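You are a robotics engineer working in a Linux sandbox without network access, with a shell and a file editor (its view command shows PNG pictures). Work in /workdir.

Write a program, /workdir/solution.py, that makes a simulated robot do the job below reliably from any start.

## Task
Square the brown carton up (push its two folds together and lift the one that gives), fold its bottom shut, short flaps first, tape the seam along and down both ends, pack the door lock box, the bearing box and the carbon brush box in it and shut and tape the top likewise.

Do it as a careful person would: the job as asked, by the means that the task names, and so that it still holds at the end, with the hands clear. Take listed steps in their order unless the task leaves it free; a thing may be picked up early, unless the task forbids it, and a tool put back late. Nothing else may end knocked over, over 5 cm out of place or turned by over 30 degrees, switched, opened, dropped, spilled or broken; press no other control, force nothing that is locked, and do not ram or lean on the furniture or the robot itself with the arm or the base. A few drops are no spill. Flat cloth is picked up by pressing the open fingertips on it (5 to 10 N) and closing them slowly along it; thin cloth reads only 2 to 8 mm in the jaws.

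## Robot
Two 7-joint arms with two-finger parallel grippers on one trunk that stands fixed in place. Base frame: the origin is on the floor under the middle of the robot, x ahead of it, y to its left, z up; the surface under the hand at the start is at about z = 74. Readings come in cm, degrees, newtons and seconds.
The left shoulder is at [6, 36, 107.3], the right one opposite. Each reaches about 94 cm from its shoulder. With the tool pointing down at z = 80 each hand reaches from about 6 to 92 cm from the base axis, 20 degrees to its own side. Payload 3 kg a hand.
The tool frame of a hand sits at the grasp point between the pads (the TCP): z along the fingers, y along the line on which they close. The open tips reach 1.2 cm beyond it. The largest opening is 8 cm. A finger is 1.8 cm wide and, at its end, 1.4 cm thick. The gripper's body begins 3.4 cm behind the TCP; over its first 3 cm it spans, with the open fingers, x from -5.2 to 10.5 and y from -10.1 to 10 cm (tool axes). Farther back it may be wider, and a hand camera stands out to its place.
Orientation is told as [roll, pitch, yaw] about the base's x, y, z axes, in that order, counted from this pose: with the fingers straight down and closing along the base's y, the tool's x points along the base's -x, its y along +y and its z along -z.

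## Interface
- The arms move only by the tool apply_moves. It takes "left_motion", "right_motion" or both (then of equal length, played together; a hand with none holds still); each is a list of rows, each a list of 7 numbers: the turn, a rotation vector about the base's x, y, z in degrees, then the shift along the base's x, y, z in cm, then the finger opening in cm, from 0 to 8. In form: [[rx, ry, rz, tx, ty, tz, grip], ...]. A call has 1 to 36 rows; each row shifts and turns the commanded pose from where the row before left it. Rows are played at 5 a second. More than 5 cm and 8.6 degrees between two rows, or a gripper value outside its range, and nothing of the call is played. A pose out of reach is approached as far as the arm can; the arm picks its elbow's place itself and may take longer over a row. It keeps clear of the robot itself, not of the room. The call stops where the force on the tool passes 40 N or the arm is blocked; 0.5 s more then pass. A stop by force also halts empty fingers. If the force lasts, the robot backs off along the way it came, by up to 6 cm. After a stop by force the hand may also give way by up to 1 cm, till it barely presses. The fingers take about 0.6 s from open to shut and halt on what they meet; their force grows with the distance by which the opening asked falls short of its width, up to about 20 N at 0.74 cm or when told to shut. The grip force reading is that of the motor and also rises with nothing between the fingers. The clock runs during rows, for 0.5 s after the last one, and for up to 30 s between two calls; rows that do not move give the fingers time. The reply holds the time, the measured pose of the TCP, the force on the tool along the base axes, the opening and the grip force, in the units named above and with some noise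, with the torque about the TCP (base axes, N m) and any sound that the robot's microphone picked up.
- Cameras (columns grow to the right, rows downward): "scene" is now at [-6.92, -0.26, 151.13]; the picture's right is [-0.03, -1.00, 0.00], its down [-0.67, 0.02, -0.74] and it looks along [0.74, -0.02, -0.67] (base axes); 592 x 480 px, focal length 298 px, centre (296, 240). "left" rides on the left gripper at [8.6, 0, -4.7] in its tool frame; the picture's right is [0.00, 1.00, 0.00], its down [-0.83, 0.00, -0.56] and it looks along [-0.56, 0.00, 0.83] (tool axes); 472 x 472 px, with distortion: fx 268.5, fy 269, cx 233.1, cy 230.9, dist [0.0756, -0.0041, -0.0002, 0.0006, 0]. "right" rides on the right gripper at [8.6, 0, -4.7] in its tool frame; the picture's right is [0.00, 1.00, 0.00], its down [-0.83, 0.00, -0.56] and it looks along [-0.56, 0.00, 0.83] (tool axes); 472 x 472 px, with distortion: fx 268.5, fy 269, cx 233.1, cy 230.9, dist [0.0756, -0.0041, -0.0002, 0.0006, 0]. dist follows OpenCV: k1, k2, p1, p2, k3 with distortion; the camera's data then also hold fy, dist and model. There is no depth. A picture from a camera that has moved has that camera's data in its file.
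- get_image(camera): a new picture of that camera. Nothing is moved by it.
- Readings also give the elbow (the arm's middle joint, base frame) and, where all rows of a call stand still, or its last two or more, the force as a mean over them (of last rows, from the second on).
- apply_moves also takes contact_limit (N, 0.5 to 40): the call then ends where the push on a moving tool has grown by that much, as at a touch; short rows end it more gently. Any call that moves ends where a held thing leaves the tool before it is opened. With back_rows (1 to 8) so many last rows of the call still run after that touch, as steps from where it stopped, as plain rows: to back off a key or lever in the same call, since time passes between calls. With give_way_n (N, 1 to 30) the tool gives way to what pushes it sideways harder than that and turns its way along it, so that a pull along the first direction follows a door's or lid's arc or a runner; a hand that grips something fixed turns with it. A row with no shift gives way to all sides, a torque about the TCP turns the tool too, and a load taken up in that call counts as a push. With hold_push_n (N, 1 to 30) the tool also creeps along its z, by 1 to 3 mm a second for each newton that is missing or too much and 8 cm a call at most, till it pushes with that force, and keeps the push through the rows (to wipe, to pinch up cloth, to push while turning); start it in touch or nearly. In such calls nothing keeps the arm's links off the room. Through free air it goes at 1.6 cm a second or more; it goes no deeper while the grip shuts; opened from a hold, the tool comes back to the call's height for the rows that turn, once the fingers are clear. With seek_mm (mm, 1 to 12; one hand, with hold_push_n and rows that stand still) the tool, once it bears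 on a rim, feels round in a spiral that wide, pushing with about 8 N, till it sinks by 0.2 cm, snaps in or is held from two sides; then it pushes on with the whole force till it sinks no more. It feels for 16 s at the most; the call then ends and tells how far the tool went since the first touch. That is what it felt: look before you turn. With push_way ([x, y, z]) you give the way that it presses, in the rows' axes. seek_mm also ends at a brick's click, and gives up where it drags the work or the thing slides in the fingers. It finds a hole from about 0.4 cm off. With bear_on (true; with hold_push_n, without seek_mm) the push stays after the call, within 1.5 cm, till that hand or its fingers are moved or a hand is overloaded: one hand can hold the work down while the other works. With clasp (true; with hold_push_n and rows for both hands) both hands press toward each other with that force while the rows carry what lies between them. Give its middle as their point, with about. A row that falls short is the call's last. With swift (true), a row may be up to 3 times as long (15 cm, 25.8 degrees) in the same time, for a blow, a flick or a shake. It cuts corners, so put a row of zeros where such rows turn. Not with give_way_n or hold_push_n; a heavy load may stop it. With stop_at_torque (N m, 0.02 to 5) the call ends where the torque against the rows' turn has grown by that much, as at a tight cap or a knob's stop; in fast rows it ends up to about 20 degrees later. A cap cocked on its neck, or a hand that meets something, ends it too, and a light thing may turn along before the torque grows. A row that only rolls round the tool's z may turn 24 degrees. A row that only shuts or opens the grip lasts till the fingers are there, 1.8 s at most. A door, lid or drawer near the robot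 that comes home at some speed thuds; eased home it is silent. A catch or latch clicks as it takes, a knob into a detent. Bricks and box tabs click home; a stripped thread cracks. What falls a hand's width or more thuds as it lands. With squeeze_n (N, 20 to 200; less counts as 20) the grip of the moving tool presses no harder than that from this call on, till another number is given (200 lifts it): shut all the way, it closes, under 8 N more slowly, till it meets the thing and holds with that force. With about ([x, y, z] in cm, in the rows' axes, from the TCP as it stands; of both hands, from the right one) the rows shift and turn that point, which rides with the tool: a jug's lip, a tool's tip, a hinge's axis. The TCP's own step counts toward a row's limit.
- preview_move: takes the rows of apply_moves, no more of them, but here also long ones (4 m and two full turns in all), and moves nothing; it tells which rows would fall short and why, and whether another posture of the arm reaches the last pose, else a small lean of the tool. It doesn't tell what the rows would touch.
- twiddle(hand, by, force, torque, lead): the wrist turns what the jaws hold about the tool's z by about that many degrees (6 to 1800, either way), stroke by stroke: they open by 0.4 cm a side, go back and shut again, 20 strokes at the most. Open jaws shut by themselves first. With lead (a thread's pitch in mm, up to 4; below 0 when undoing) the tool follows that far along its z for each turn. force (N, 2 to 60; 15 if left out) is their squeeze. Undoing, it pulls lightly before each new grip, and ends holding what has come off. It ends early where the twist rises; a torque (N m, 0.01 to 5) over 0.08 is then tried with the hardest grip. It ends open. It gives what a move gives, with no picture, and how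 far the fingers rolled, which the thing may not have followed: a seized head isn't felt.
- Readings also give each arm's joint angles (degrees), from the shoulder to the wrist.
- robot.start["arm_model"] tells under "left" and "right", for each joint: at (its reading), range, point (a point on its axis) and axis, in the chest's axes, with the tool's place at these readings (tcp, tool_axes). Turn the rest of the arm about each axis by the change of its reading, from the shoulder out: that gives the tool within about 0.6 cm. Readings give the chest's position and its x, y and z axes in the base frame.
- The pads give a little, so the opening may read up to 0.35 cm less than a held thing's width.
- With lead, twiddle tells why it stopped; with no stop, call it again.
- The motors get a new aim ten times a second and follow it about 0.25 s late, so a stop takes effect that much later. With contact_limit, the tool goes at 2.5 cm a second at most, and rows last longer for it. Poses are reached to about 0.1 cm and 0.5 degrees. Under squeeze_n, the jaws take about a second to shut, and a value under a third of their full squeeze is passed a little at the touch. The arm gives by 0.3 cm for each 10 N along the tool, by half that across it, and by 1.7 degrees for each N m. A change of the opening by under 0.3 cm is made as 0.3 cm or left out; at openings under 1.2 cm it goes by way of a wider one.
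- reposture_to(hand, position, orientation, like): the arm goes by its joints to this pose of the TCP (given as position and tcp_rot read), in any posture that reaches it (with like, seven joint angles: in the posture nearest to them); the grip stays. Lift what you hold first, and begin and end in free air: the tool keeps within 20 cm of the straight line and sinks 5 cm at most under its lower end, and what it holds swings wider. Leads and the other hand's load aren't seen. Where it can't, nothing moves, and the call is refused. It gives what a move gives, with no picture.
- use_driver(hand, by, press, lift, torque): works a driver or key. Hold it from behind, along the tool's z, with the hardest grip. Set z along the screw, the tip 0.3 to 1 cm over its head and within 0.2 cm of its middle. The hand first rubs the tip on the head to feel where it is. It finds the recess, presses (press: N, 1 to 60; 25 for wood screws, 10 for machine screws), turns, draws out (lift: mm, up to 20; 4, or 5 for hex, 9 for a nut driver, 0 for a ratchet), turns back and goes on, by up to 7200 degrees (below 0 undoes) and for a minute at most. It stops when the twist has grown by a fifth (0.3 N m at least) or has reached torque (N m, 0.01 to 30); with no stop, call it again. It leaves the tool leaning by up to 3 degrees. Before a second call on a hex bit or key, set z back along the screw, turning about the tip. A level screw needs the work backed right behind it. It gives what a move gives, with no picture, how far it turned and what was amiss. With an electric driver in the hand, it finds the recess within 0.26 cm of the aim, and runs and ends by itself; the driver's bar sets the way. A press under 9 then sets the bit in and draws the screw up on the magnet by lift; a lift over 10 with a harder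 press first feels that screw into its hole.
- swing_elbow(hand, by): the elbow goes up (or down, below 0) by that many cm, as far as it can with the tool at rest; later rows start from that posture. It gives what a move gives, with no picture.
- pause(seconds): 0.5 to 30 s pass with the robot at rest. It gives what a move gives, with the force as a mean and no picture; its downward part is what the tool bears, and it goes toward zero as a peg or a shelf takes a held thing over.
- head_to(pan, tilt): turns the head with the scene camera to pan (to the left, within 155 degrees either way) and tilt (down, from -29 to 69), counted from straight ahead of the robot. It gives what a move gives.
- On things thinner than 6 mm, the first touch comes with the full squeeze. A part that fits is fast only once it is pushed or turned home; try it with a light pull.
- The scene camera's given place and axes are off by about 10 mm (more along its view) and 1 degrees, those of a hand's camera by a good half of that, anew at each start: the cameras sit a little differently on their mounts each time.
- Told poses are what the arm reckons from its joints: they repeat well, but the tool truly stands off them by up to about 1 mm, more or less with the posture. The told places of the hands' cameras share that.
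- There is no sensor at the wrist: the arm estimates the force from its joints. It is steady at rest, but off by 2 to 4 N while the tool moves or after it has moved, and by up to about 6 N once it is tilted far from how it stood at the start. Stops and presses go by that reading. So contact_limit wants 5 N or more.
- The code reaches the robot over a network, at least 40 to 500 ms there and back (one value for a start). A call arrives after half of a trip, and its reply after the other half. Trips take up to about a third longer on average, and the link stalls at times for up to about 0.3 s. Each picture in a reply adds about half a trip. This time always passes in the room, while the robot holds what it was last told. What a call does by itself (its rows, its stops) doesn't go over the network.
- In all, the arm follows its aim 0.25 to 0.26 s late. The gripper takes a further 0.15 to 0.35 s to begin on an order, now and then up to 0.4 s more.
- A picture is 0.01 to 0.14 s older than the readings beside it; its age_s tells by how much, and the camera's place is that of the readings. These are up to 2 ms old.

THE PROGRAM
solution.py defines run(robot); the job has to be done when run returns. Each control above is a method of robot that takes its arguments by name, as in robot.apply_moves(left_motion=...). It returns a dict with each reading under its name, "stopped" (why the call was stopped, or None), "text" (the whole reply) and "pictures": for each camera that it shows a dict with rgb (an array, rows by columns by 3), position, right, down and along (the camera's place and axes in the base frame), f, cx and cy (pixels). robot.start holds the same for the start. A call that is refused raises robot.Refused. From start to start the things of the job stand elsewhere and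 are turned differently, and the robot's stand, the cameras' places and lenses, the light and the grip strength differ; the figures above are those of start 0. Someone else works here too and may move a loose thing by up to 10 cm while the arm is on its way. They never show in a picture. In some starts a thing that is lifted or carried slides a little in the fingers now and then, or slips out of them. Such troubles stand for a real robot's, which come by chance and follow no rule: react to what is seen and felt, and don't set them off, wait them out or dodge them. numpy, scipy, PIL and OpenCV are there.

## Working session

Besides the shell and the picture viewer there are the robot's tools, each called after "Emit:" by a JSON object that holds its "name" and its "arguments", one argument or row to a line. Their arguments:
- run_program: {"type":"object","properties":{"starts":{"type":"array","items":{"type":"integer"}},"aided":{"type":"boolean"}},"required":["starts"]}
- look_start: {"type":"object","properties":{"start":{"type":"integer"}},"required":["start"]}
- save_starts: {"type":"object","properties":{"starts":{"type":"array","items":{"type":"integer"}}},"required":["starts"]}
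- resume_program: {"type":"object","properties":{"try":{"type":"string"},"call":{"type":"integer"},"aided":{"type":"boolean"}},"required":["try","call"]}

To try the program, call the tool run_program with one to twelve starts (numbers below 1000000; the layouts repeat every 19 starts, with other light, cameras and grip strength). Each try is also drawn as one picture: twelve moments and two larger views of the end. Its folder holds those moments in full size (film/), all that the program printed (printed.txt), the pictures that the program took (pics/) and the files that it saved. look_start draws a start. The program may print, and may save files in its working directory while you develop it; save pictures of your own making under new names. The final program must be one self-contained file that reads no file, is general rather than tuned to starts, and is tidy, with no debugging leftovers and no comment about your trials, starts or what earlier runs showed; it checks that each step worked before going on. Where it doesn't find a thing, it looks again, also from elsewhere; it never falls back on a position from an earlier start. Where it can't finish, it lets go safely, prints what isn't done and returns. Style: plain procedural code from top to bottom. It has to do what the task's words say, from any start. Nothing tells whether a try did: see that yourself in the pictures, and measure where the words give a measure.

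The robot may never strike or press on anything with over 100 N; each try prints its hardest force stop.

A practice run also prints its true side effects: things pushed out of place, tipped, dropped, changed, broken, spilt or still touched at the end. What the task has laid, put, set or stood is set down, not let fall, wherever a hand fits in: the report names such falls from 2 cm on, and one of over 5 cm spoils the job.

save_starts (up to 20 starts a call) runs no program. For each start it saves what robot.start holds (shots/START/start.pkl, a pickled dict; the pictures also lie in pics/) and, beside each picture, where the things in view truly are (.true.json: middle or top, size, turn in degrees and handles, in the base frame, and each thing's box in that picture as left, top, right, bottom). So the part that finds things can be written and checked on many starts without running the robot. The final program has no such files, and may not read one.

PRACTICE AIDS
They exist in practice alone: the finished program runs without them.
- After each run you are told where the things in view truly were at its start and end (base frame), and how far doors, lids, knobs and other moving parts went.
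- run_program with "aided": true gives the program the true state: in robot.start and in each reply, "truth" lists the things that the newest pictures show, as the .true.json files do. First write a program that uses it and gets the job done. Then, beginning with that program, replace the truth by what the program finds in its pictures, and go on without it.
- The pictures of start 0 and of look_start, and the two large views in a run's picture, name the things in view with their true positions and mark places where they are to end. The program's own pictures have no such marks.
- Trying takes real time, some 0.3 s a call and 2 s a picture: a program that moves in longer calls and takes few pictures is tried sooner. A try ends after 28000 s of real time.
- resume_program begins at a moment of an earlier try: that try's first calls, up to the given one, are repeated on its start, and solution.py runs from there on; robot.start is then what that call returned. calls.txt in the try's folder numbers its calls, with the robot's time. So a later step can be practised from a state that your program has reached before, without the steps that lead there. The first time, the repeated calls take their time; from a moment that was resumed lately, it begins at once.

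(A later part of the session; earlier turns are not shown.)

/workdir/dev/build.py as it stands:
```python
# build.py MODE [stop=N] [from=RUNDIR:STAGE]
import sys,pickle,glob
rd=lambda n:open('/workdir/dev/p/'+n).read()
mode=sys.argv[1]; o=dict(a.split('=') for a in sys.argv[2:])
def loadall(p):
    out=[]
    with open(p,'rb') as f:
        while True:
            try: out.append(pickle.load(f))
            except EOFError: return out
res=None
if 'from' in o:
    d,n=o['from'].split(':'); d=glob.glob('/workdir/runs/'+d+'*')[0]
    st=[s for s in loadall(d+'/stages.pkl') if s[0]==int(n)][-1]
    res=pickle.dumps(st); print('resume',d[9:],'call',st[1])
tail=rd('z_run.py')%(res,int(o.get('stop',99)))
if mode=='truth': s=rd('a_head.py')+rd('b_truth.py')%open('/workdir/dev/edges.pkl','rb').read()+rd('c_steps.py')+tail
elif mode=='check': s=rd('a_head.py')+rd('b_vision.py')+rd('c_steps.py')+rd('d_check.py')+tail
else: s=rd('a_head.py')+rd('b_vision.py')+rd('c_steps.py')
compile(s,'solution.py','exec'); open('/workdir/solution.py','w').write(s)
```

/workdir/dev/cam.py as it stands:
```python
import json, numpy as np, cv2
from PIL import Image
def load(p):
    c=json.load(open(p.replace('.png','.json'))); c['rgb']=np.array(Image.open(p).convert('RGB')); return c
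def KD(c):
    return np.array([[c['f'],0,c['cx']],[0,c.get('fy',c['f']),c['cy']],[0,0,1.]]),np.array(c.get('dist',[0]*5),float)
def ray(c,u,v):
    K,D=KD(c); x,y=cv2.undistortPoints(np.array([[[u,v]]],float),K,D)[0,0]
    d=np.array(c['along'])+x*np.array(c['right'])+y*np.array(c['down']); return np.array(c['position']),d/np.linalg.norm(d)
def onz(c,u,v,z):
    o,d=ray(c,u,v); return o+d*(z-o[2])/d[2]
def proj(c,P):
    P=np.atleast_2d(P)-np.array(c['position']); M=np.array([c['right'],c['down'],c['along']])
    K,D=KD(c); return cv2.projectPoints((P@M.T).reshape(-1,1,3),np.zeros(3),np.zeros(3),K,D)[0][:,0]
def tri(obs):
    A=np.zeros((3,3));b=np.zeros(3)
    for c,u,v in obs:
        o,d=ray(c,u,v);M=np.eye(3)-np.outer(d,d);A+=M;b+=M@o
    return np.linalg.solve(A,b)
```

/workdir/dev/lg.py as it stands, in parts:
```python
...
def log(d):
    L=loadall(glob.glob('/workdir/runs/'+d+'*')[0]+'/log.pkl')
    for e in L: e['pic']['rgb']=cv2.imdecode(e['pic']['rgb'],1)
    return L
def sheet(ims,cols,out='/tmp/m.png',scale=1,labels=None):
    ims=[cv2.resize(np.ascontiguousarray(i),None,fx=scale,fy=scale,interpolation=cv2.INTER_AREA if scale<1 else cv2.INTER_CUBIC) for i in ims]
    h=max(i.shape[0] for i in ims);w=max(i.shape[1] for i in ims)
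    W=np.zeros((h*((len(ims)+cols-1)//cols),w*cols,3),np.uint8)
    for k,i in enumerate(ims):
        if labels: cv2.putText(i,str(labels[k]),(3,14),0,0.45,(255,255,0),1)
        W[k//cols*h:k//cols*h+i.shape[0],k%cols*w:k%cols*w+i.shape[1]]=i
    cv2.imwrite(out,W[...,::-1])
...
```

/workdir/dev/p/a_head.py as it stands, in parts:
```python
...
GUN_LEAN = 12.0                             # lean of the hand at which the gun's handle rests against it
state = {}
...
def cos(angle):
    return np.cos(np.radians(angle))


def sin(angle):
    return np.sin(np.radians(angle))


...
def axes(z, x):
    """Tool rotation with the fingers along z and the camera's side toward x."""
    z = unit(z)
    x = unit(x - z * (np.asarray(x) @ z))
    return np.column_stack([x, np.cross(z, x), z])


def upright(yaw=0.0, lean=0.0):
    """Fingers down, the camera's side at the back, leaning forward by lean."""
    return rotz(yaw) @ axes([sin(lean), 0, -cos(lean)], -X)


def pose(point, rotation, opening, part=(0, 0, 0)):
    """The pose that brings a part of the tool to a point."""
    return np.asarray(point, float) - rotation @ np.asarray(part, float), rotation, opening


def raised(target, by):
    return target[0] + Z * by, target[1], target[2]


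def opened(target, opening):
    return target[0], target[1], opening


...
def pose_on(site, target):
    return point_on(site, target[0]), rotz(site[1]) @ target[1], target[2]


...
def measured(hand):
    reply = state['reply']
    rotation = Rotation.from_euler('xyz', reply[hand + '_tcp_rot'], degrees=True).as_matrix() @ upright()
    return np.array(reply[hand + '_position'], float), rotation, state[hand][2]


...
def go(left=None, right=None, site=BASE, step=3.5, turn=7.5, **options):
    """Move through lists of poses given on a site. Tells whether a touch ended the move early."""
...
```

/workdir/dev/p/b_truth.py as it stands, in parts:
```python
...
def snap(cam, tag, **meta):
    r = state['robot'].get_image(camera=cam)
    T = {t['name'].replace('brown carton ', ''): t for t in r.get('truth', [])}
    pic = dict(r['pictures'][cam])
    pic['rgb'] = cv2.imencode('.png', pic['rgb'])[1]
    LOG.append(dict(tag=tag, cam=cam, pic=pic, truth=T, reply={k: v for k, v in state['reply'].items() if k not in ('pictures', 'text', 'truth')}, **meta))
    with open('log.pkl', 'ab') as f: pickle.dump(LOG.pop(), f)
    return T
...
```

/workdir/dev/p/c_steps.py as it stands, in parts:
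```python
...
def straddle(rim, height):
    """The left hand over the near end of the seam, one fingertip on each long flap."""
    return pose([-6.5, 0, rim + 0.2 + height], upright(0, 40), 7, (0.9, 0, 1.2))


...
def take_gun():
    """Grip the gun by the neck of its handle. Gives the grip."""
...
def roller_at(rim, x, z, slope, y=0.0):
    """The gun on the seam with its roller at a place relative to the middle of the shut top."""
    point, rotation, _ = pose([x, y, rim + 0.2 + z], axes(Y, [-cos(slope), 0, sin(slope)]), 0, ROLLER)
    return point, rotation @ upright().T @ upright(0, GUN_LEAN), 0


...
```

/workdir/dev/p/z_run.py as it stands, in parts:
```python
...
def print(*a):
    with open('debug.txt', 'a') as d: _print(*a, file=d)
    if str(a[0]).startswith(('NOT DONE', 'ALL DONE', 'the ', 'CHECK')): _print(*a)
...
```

View /tmp/m.png

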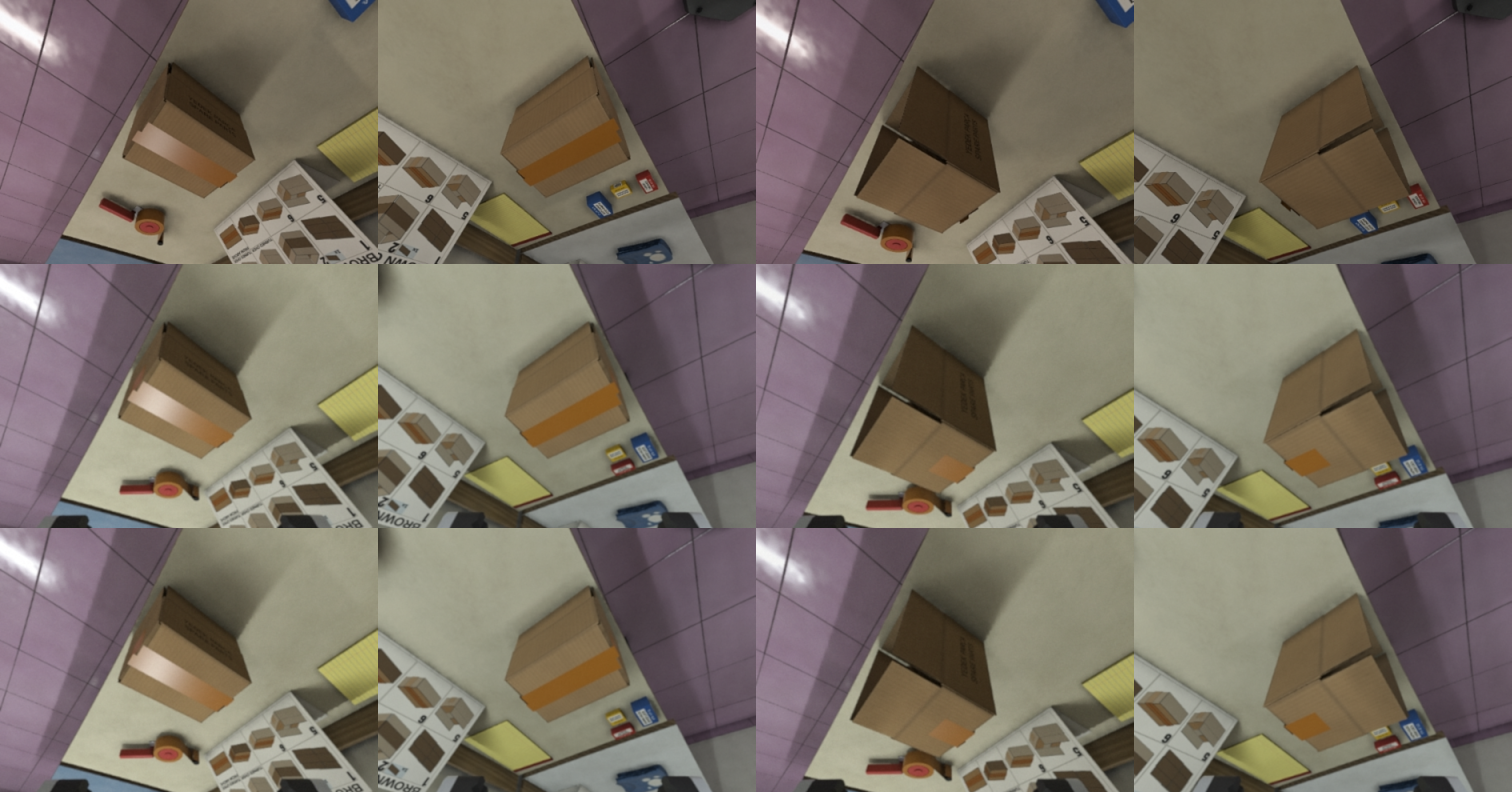

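```bash
cd /workdir/dev; cat > rect.py <<'E'
import numpy as np,cv2
from cam import proj
def rect(pic,x0,x1,y0,y1,z,res=10,R=np.eye(3),o=np.zeros(3)):
    xs=np.arange(x0,x1,1/res);ys=np.arange(y1,y0,-1/res)
    G=np.stack([*np.meshgrid(xs,ys),np.full((len(ys),len(xs)),z)],-1).reshape(-1,3)@R.T+o
    uv=proj(pic,G).reshape(len(ys),len(xs),2).astype(np.float32)
    return cv2.remap(pic['rgb'],uv[...,0],uv[...,1],cv2.INTER_CUBIC)
def rotz(a):
    a=np.radians(a);return np.array([[np.cos(a),-np.sin(a),0],[np.sin(a),np.cos(a),0],[0,0,1]])
E
python3 -c "
from lg import *
from rect import *
ims=[]
for d in ['034_start0','034_start13']:
  L=log(d)
  for e in L:
    if e['tag'] in('gun','gun near') and 'red tape gun' in e['truth']: g=e['truth']['red tape gun']
  e=[e for e in L if e['tag']=='gun'][0]
  R=rotz(g['yaw']);o=np.array([*g['handles'][0][:2],0])+R[:,0]*5.8
  im=rect(e['pic'],-14,24,-10,10,79.3,18,R,o)
  for x in range(-10,24,5): cv2.line(im,(int((x+14)*18),0),(int((x+14)*18),8),(0,255,0))
  cv2.circle(im,(14*18,180),3,(0,255,0));cv2.circle(im,(int((14+17.9)*18),int(180+3.5*18)),3,(0,255,0))
  ims+=[im,e['pic']['rgb'][:360]]
sheet(ims,2)
"
```

```text
(no output)
```

View /tmp/m.png

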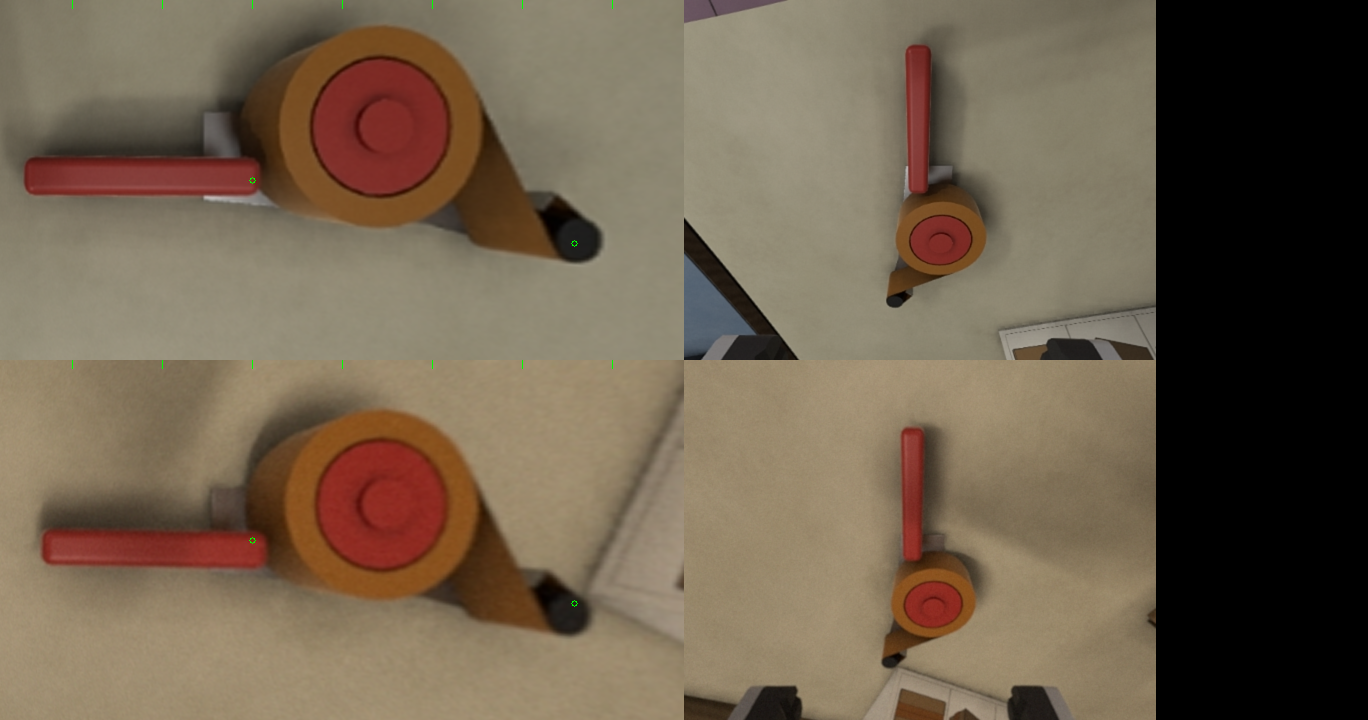

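```bash
cd /workdir/dev; python3 - <<'E'
s=open('build.py').read()
s=s.replace("compile(s,","if 'x' in o: s+=rd(o['x'])\ncompile(s,")
open('build.py','w').write(s)
E
cat > p/x1.py <<'E'

def gun_note(tag):
    T = snap('scene', 'note ' + tag); g = T.get('red tape gun') or snap('right', 'note ' + tag).get('red tape gun')
    p, R, _ = measured('right'); R = R @ (upright().T @ upright(0, GUN_LEAN)).T
    if g: print(tag, 'centre', np.round((np.array(g['centre']) - p) @ R, 2), 'handle', np.round((np.array(g['handles'][0]) - p) @ R, 2))
def tape_seam(site, rim):
    def at(x, z, slope, y=0.0):
        return roller_at(rim, x, z, slope, y)
    held = take_gun()
    gun_note('held')
    drawn_back = pose([60, held[0][1], 100], held[1], 0)
    go(right=[raised(held, 3)], step=1)
    go(right=[raised(held, 12), drawn_back, pose_on(site, at(6, 6, 60, -25))])
    gun_note('up')
    go(right=[at(13, 5, 80, -12), at(13, 5, 80), at(13, -5, 80)], site=site, step=3)
    for x in (12.2, 11.8, 11.4, 11.0, 10.6, 10.3):
        print('x', x); go(right=[at(x, -5, 80)], site=site, step=0.4)
    gun_note('far')
    for z in (-4, -3, -2, -1):
        print('z', z); go(right=[at(10.4, z, 80)], site=site, step=0.5)
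    for a in ((10.4, 0, 78), (10.2, 0.5, 76), (9, 0.6, 72), (8, .6, 70), (7, 0.6, 68), (6, .6, 67), (5, .6, 66), (4, .6, 65), (3, 0.6, 65)):
        print(a); go(right=[at(*a)], site=site, step=0.5, turn=2)
    gun_note('third')
    def beside(height, y=5.8):
        return pose([-1, y, rim + 0.2 + height], axes([0, -cos(42), -sin(42)], Y), 8, (0.9, 0, 1.2))
    away = straddle(rim, 3)
    go(left=[(away[0] - X * 3, away[1], 7), pose([-12, 16, rim + 8], upright(-40, 45), 8), beside(6, 10), beside(2)], site=site)
    go(left=[beside(-1.0)], site=site, step=0.5)
    for a in ((0, .5, 58), (-3, .5, 52), (-6, .5, 46), (-9, .5, 40), (-10.3, .5, 36), (-11, .3, 34), (-11.4, -.3, 32), (-11.2, -1, 30), (-10.8, -1.5, 30), (-10.5, -2, 30), (-10.5, -3, 30), (-10.5, -4, 30), (-10.5, -5, 30), (-10.5, -6, 30)):
        print(a); go(right=[at(*a)], site=site, step=0.5, turn=2)
        if a[1] in (-.3, -2, -6): gun_note('w')
    for slope in range(36, 64, 3):
        print(slope); go(right=[at(-10.5, -6, slope)], site=site, turn=2)
        if 'snap' in state['heard']: break
    gun_note('cut')
    go(right=[at(-15, -6, 45)], site=site, step=1)
    go(right=[at(-15, 3, 45, -22)], site=site)
    gun_note('away')
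    go(left=[beside(3), beside(10, 14)], site=site)
    go(right=[drawn_back, raised(held, 10), raised(held, 1.5)], step=3)
    go(right=[held], step=0.4)
    go(right=[opened(held, 5)] * 4 + [raised(opened(held, 5), 14)])
    gun_note('back')
E
python3 build.py truth from=034_start0:6 stop=7 x=x1.py
```

```text
resume runs/034_start0 call 106
```

Emit:
{"name": "resume_program", "arguments": {
  "try": "runs/034_start0",
  "call": 106,
  "aided": true
}}

```text
start 0: the program ran to its end; ended at 333 s after 74 calls; force stops 0; side effects: none; picture: runs/035_start0/film.png
truly, at the start (base frame, cm): brown carton middle [72.6, -25.1, 74.2], turned -67.0 degrees; door lock box middle [61.1, -6.4, 76.0], turned 73.0 degrees; brown carton inside top [68.5, -26.8, 81.3], turned -67.0 degrees; bearing box middle [73.2, -2.5, 75.0], turned 52.0 degrees; carbon brush box middle [78.8, 14.0, 75.3], turned 53.0 degrees; brown carton left bottom flap middle [63.9, -25.5, 74.8], turned to 0.0 degrees (shut 90.0, open 0.0); brown carton front bottom flap middle [64.7, -28.4, 74.2], turned to 0.0 degrees (shut 90.0, open 0.0); brown carton back bottom flap middle [70.1, -41.3, 75.1], turned to 0.0 degrees (shut 90.0, open 0.0); brown carton left wall middle [71.5, -22.3, 74.8], turned to 2.0 degrees (shut 90.0, open 0.0); brown carton back wall middle [78.1, -37.9, 75.1], turned to 178.0 degrees (shut 90.0, open 0.0); brown carton left top flap middle [79.1, -19.1, 74.8], turned to 0.0 degrees (shut 90.0, open 0.0); brown carton front top flap middle [80.6, -21.7, 74.2], turned to 0.0 degrees (shut 90.0, open 0.0); brown carton back top flap middle [86.0, -34.6, 75.1], turned to 0.0 degrees (shut 90.0, open 0.0); red tape gun middle [76.8, -58.2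, 76.9], turned -11.0 degrees
truly, at the end (base frame, cm): brown carton middle [67.9, -22.3, 86.1], turned -1.0 degrees; door lock box middle [77.5, 19.1, 76.0], turned 90.0 degrees; brown carton inside top [68.0, -15.2, 90.6], turned -1.0 degrees; bearing box middle [68.5, 17.0, 75.0], turned 0.0 degrees; carbon brush box middle [60.5, 17.9, 75.3], turned -90.0 degrees; brown carton front bottom flap middle [68.0, -18.8, 91.2], turned to 90.3 degrees (shut 90.0, open 0.0); brown carton back bottom flap middle [68.7, -11.6, 91.2], turned to 90.3 degrees (shut 90.0, open 0.0); brown carton left bottom flap middle [61.7, -15.2, 90.8], turned to 90.0 degrees (shut 90.0, open 0.0); brown carton back wall middle [68.8, -8.0, 86.1], turned to 92.8 degrees (shut 90.0, open 0.0); brown carton right bottom flap middle [75.0, -15.1, 90.8], turned to 90.0 degrees (shut 90.0, open 0.0); brown carton left wall middle [58.2, -15.0, 86.1], turned to 87.2 degrees (shut 90.0, open 0.0); brown carton right wall middle [78.5, -15.3, 86.1], turned to 87.2 degrees (shut 90.0, open 0.0); brown carton front top flap middle [67.9, -22.3, 77.5], turned to 0.4 degrees (shut 90.0, open 0.0); brown carton back top flap middle [68.8, -8.0, 77.5], turned to 0.9 degrees (shut 90.0, open 0.0); brown carton left top flap middle [58.2, -15.0, 77.9], turned to 0.0 degrees (shut 90.0, open 0.0)
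truly, parts that move: brown carton left bottom flap turns from 90 (shut) to 0 (open) degrees: 0 at the start, 0 to 165.3 on the way, 90 at the end; brown carton front bottom flap turns from 90 (shut) to 0 (open) degrees: 0 at the start, -0.4 to 90.3 on the way, 90.3 at the end; brown carton back bottom flap turns from 90 (shut) to 0 (open) degrees: 0 at the start, 0 to 90.3 on the way, 90.3 at the end; brown carton left wall turns from 90 (shut) to 0 (open) degrees: 2 at the start, 2 to 135 on the way, 87.2 at the end; brown carton back wall turns from 90 (shut) to 0 (open) degrees: 178 at the start, 45 to 178 on the way, 92.8 at the end; brown carton left top flap turns from 90 (shut) to 0 (open) degrees: 0 at the start, 0 to 0 on the way, 0 at the end; brown carton front top flap turns from 90 (shut) to 0 (open) degrees: 0 at the start, 0 to 1.5 on the way, 0.4 at the end; brown carton back top flap turns from 90 (shut) to 0 (open) degrees: 0 at the start, -0.5 to 0.9 on the way, 0.9 at the end
```

```bash
cd /workdir/runs; d=$(ls -d 035*); sed -n '/^held/,$p' $d/debug.txt | sed 's/| l [^|]*|/|/; s/^ *c[0-9]* apply t[0-9.]* //' | awk '/^\|/{print prev, $0; prev=""; next} /centre/{print; next} {prev=$0}' | cut -c1-150
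```

```text
held centre [-3.57  1.73 -0.93] handle [ 5.76 -0.07 -0.8 ]
 | r [73.0, -59.2, 78.9] F[0, -1, -7] w2.21  
 | r [68.1, -39.4, 114.8] F[2, 2, -7] w2.21  
up centre [-3.67  1.73 -0.85] handle [ 5.68  0.04 -1.07]
 | r [81.7, -14.6, 104.8] F[1, 3, -5] w2.21  
x 12.2 | r [81.0, -14.6, 104.7] F[2, 2, -6] w2.21  
x 11.8 | r [80.6, -14.6, 104.8] F[3, 2, -7] w2.21  
x 11.4 | r [80.2, -14.5, 104.8] F[3, 2, -6] w2.21  
x 11.0 | r [79.8, -14.5, 104.8] F[6, 1, -7] w2.21  
x 10.6 | r [79.5, -14.5, 104.8] F[7, 2, -6] w2.23  
x 10.3 | r [79.2, -14.5, 104.8] F[7, 2, -6] w2.23 rip 
far centre [-3.61  1.9  -0.84] handle [ 5.7  -0.17 -1.05]
z -4 | r [79.3, -14.6, 105.7] F[6, 2, -6] w2.25  
z -3 | r [79.2, -14.6, 106.8] F[6, 2, -7] w2.25  
z -2 | r [79.3, -14.6, 107.8] F[4, 3, -6] w2.25  
z -1 | r [79.2, -14.6, 108.8] F[5, 2, -7] w2.25  
(10.4, 0, 78) | r [78.6, -14.5, 109.8] F[4, 2, -4] w2.23  
(10.2, 0.5, 76) | r [77.8, -14.5, 110.3] F[2, 2, -4] w2.21  
(9, 0.6, 72) | r [75.3, -14.4, 110.4] F[4, 3, 1] w2.21 rip 
(8, 0.6, 70) | r [73.6, -14.4, 110.3] F[3, 3, 2] w2.21  
(7, 0.6, 68) | r [72.0, -14.4, 110.2] F[4, 2, 2] w2.21 rip 
(6, 0.6, 67) | r [70.6, -14.3, 110.1] F[4, 2, 2] w2.21  
(5, 0.6, 66) | r [69.3, -14.3, 110.0] F[3, 2, 1] w2.21 rip 
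(4, 0.6, 65) | r [68.1, -14.3, 110.0] F[3, 3, 0] w2.21 rip 
(3, 0.6, 65) | r [67.0, -14.3, 109.9] F[4, 3, 1] w2.21  
third centre [-3.69  1.74 -0.85] handle [ 5.64 -0.04 -1.02]
 | r [67.0, -14.3, 110.0] F[2, 3, 2] w2.21  
 | r [67.0, -14.2, 110.0] F[2, 3, 2] w2.21  
(0, 0.5, 58) | r [61.8, -14.2, 109.2] F[3, 2, 1] w2.21 rip, rip 
(-3, 0.5, 52) | r [57.1, -14.1, 108.4] F[3, 2, 1] w2.21 rip, rip 
(-6, 0.5, 46) | r [52.4, -14.0, 107.4] F[2, 2, 0] w2.21 rip, rip 
(-9, 0.5, 40) | r [48.0, -13.8, 106.3] F[3, 2, 0] w2.21 rip 
(-10.3, 0.5, 36) | r [45.6, -13.8, 105.4] F[3, 2, -1] w2.21 rip 
(-11, 0.3, 34) | r [44.4, -13.8, 104.6] F[0, 3, -4] w2.21  
(-11.4, -0.3, 32) | r [43.6, -13.8, 103.7] F[0, 3, -4] w2.21  
w centre [-3.67  1.76 -0.91] handle [ 5.65  0.03 -0.92]
(-11.2, -1, 30) | r [43.4, -13.7, 102.4] F[-2, 3, -4] w2.23 rip 
(-10.8, -1.5, 30) | r [43.8, -13.8, 101.9] F[-3, 2, -5] w2.3  
(-10.5, -2, 30) | r [44.1, -13.8, 101.5] F[-3, 2, -6] w2.35  
w centre [-3.88  1.39 -0.94] handle [ 5.56  0.48 -0.81]
(-10.5, -3, 30) | r [44.1, -13.8, 100.5] F[-1, 2, -5] w2.35  
(-10.5, -4, 30) | r [44.1, -13.8, 99.5] F[-1, 2, -5] w2.35  
(-10.5, -5, 30) | r [44.1, -13.8, 98.5] F[-2, 2, -5] w2.37  
(-10.5, -6, 30) | r [44.1, -13.7, 97.5] F[-1, 2, -5] w2.37  
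w centre [-3.91  1.35 -0.98] handle [ 5.54  0.5  -0.85]
36 | r [45.4, -13.8, 98.9] F[0, 2, -6] w2.37  
39 | r [46.1, -13.8, 99.5] F[0, 2, -6] w2.37  
42 | r [46.9, -13.9, 100.1] F[-1, 1, -6] w2.37  
45 | r [47.7, -13.9, 100.7] F[-1, 2, -6] w2.37 snap 
cut centre [-3.85  1.43 -0.94] handle [ 5.64  0.51 -0.92]
 | r [43.2, -13.7, 100.6] F[2, 2, -6] w2.37  
 | r [42.9, -35.7, 109.7] F[0, 3, -5] w2.35  
away centre [-3.84  1.42 -1.02] handle [ 5.58  0.45 -0.89]
 | r [42.9, -35.7, 109.6] F[0, 2, -5] w2.35  
 | r [73.0, -59.2, 77.6] F[2, -1, -5] w2.23  
 | r [73.0, -59.1, 76.2] F[1, -2, -2] w2.21  
 | r [73.0, -59.1, 90.0] F[0, -1, -2] w4.99  
back centre [-4.06  1.78 13.08] handle [ 5.28  0.03 13.21]
 | r [58.8, -29.3, 120.9] F[1, 0, -1] w8.0  
```

```bash
cd /workdir/dev; python3 -c "
from lg import *
L=log('035_start0')
ims=[e['pic']['rgb'][40:300,100:400] for e in L if e.get('shape') in('shut',)][1:3]
ims+=[e['pic']['rgb'][170:300,260:410] for e in L if e['tag']=='note back' and e['cam']=='scene']
ims[-1]=cv2.resize(ims[-1],None,fx=2,fy=2)
sheet(ims,3,scale=1.7)
for e in L[:6]: print(e['tag'],e['reply'].get('right_grip_force'))
for e in log('034_start13'):
    if e['tag']=='note third': print(e['reply'].get('right_grip_force'))
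"; grep -n "squeeze_n" *.py p/*.py ../runs/*/solution.py | head
```

```text
carton 0.2
gun 0.1
gun near 0.0
note held 20.1
note up 20.2
note far 20.5
28.3
28.4
../runs/003_start0/solution.py:74:    r=move(right=(None,None,0),n=6,squeeze_n=200)
../runs/003_start0/solution.py:76:    r=move(right=(None,None,0),n=6,squeeze_n=70)
```

View /tmp/m.png

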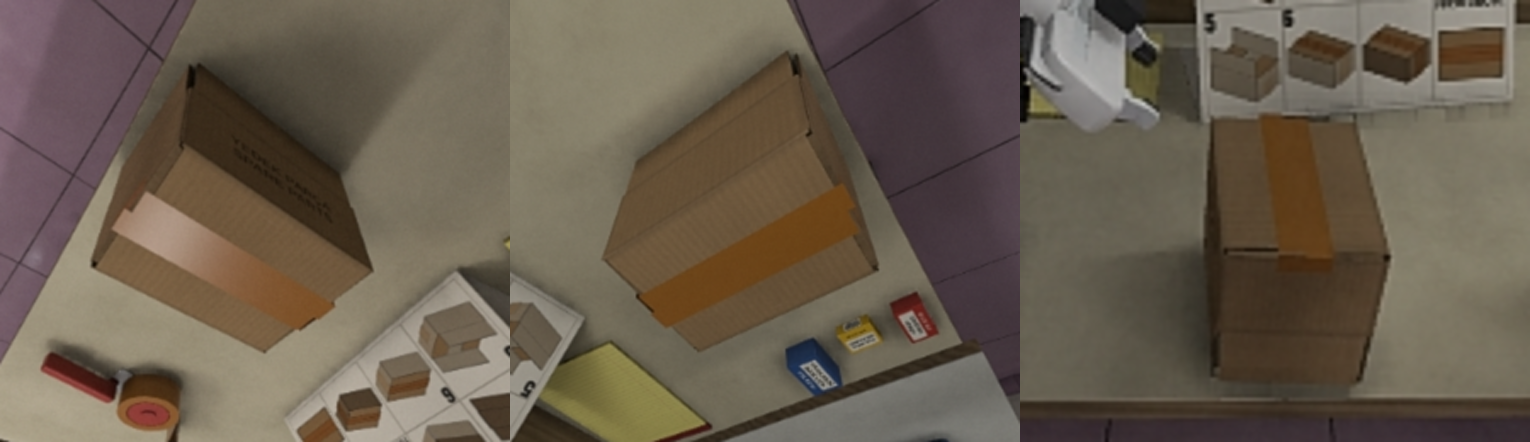

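```bash
cd /workdir/dev; grep -n -i "grip\|squeeze" ../runs/003_start0/printed.txt | head -8 | cut -c1-200; python3 -c "
from lg import *
ims=[]
for d in ['034_start0','034_start1','034_start13','034_start17']:
    L=log(d)
    ims+=[e['pic']['rgb'][20:300,80:400] for e in L if e.get('shape') in('upright','long out spun')]
sheet(ims,4,scale=1.1)
"
```

```text
13:left_gripper_width: 8.0
14:left_grip_force: 0.1
21:right_gripper_width: 2.21
22:right_grip_force: 20.2
```

View /tmp/m.png

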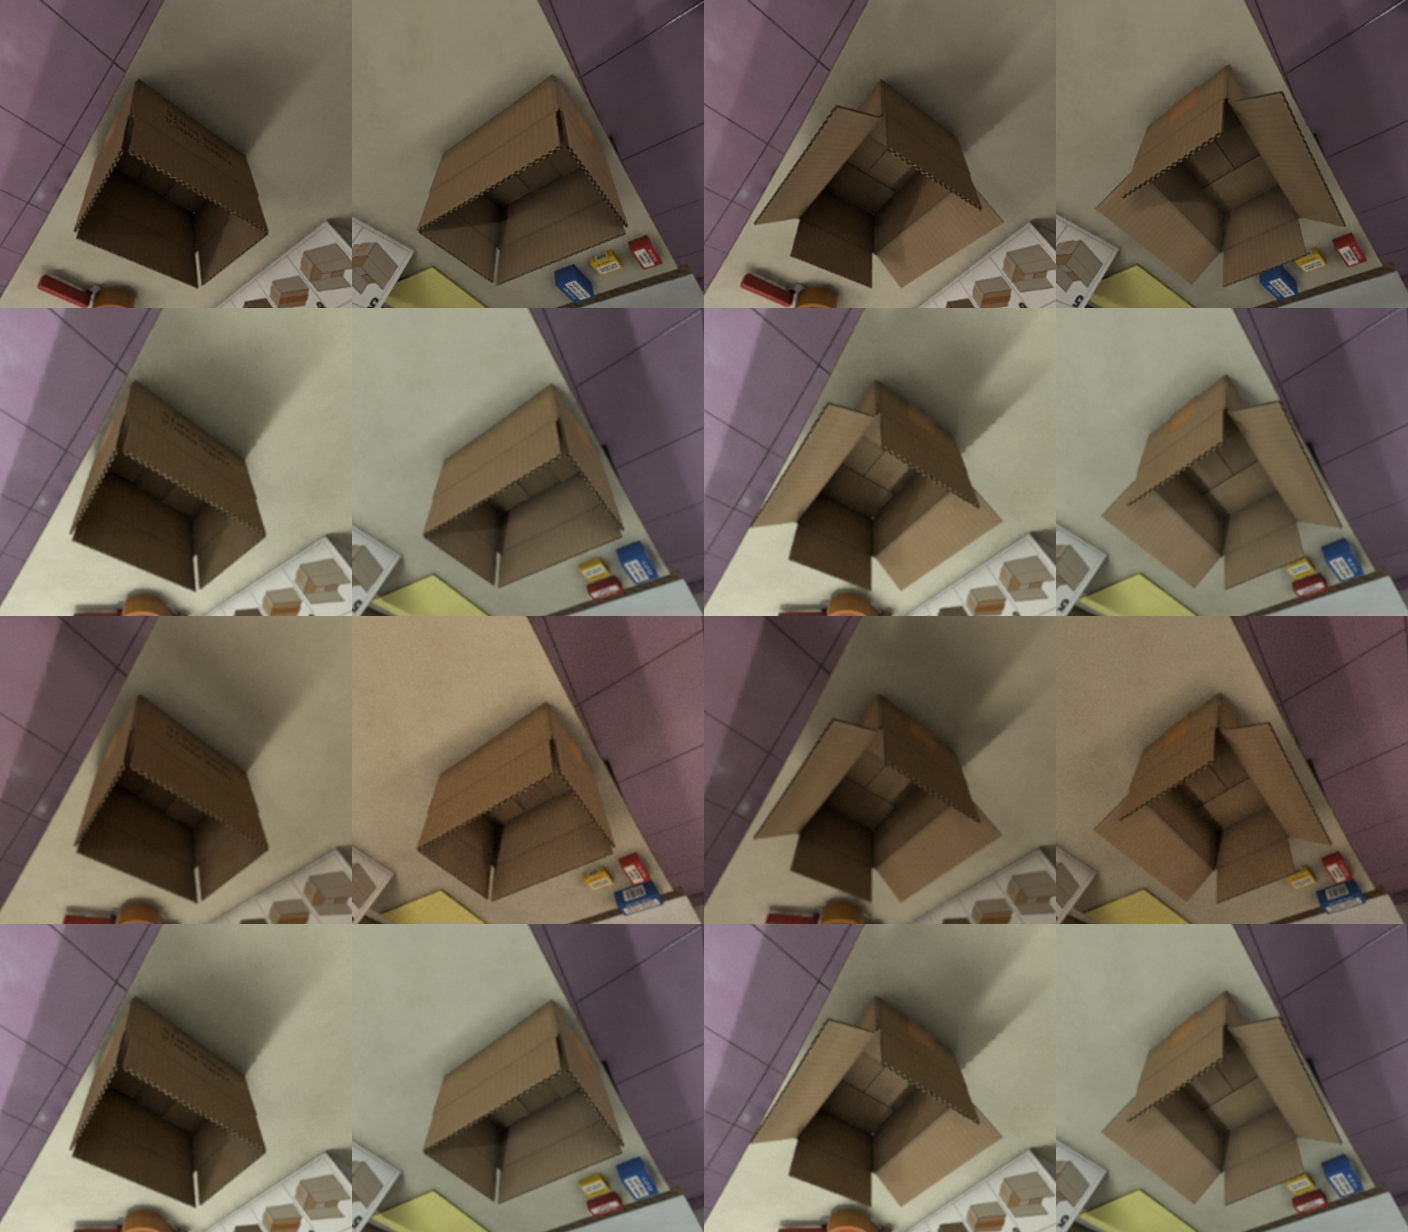

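```bash
cd /workdir/dev; python3 -c "
from lg import *
from rect import *
ims=[]
for d in ['034_start0','034_start1','034_start13','034_start17']:
    L=log(d)
    print(d,[(e['reply']['right_grip_force'],e['reply']['right_moment']) for e in L if e['tag'] in ('note gun up','note far wall','note third','note corner')][:4])
    for e in L:
      if e.get('shape')=='long out spun':
        c=e['guess'][0]; s=1 if e['cam']=='left' else -1
        R=np.array([[1,0,0],[0,0,s],[0,1,0.]]);o=np.array([c[0],c[1],74])
        ims.append(rect(e['pic'],-9,9,-2,12,10.3,16,R,o))
sheet(ims,4)
"; grep -h "grip_force\|gf" ../runs/0[0-3]*/printed.txt | sort | uniq -c | sort -rn | head -5
```

```text
034_start0 [(20.1, [0.46, 0.33, -0.05]), (20.2, [0.48, -0.43, 0.48]), (20.2, [0.39, -0.07, 0.35]), (20.2, [0.3, 0.31, 0.42])]
034_start1 [(30.3, [0.29, -0.02, -0.16]), (29.4, [0.15, -0.9, 0.09]), (30.1, [0.19, -0.51, 0.04]), (30.2, [0.13, 0.06, -0.15])]
034_start13 [(28.2, [0.3, -0.01, 0.0]), (27.8, [0.28, -0.86, 0.3]), (28.3, [0.35, -0.25, 0.39]), (28.3, [0.11, 0.04, 0.27])]
034_start17 [(30.3, [0.29, -0.02, -0.16]), (29.4, [0.15, -0.9, 0.09]), (30.1, [0.19, -0.51, 0.04]), (30.2, [0.13, 0.06, -0.15])]
      4 left_grip_force: 0.1
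      2 right_grip_force: 0.1
      2 right_grip_force: 0.0
      1 right_grip_force: 32.6
      1 right_grip_force: 20.2
```

View /tmp/m.png

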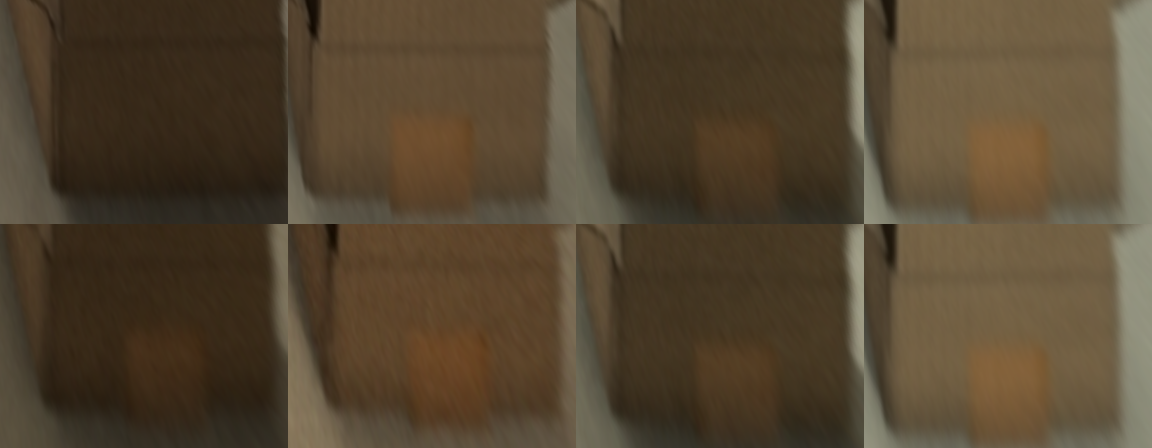

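```bash
cd /workdir/dev; sed -i "s#L=loadall(glob.glob('/workdir/runs/'+d+'\*')\[0\]+'/log.pkl')#L=loadall(sorted(glob.glob('/workdir/runs/'+d+'*'),key=len)[0]+'/log.pkl')#" lg.py; sed -i "s#d=glob.glob('/workdir/runs/'+d+'\*')\[0\]#d=sorted(glob.glob('/workdir/runs/'+d+'*'),key=len)[0]#" build.py; python3 - <<'E'
import json,glob,numpy as np
for s in range(19):
    g=None
    for f in glob.glob(f'/workdir/shots/{s}/pics/*.true.json'):
        for t in json.load(open(f))['things']:
            if 'gun' in t['name']: g=t
    if g:
        a=np.radians(g['yaw']);p=np.array(g['handles'][0][:2])+5.8*np.array([np.cos(a),np.sin(a)])
        print(s,np.round(p,1),g['yaw'],round(np.hypot(p[0]-6,p[1]+36),1),end=' | ')
E
cat kin.py | head -40
```

```text
0 [ 73.  -59.2] -11.0 70.9 | 2 [ 78.8 -50.2] 11.0 74.2 | 3 [ 67.4 -59.4] 12.0 65.7 | 5 [ 67.3 -49.2] 0.0 62.7 | 7 [ 78.7 -58.5] 23.0 76.1 | 9 [ 82.4 -56.8] -7.0 79.1 | 11 [ 77.  -60.5] 18.0 75.1 | 12 [ 69.7 -47. ] 10.0 64.7 | 13 [ 75.9 -43. ] 24.0 70.3 | 15 [ 76.  -51.4] 4.0 71.7 | 16 [ 79. -62.] 15.0 77.5 | 17 [ 82.9 -51.2] 36.0 78.4 | 18 [ 69.7 -67. ] 10.0 70.9 | import numpy as np, pickle
from scipy.spatial.transform import Rotation as Rot
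_m = pickle.load(open('/workdir/shots/0/start.pkl','rb'))['arm_model']
CH = np.array([0,0,107.3])
def rod(a,t):
    K=np.array([[0,-a[2],a[1]],[a[2],0,-a[0]],[-a[1],a[0],0]])
    return np.eye(3)+np.sin(t)*K+(1-np.cos(t))*K@K
def fk(h,q,full=False):
    m=_m[h]; R=np.eye(3); t=np.zeros(3); P=[];A=[]
    for i in range(7):
        a=np.array(m['axis'][i]);a=a/np.linalg.norm(a);p=np.array(m['point'][i])
        P.append(R@p+t+CH);A.append(R@a)
        Ri=rod(a,np.radians(q[i]-m['at'][i]))
        t=t+R@(p-Ri@p);R=R@Ri
    tcp=R@np.array(m['tcp'])+t+CH; T=R@np.array(m['tool_axes']).T
    return (tcp,T,np.array(P),np.array(A)) if full else (tcp,T)
def ik(h,p,R,q0=None,it=100,rest=None):
    m=_m[h];lo,hi=np.array(m['range']).T
    q=np.array(m['at'] if q0 is None else q0,float)
    for k in range(it):
        tcp,T,P,A=fk(h,q,True)
        e=np.r_[(p-tcp)/20,Rot.from_matrix(R@T.T).as_rotvec()]
        if np.linalg.norm(e)<1e-3: break
        J=np.vstack([np.cross(A,tcp-P).T/20,A.T])
        mid=(lo+hi)/2; w=np.clip(np.minimum(q-lo,hi-q)/25,0.05,1)
        Jw=J*w
        dq=w*(Jw.T@np.linalg.solve(Jw@Jw.T+2e-3*np.eye(6),e))
        dq=np.degrees(dq);dq*=min(1,12/np.abs(dq).max())
        q=np.clip(q+dq,lo+1,hi-1)
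    tcp,T=fk(h,q)
    return q,np.linalg.norm(p-tcp),np.degrees(np.linalg.norm(Rot.from_matrix(R@T.T).as_rotvec()))
```

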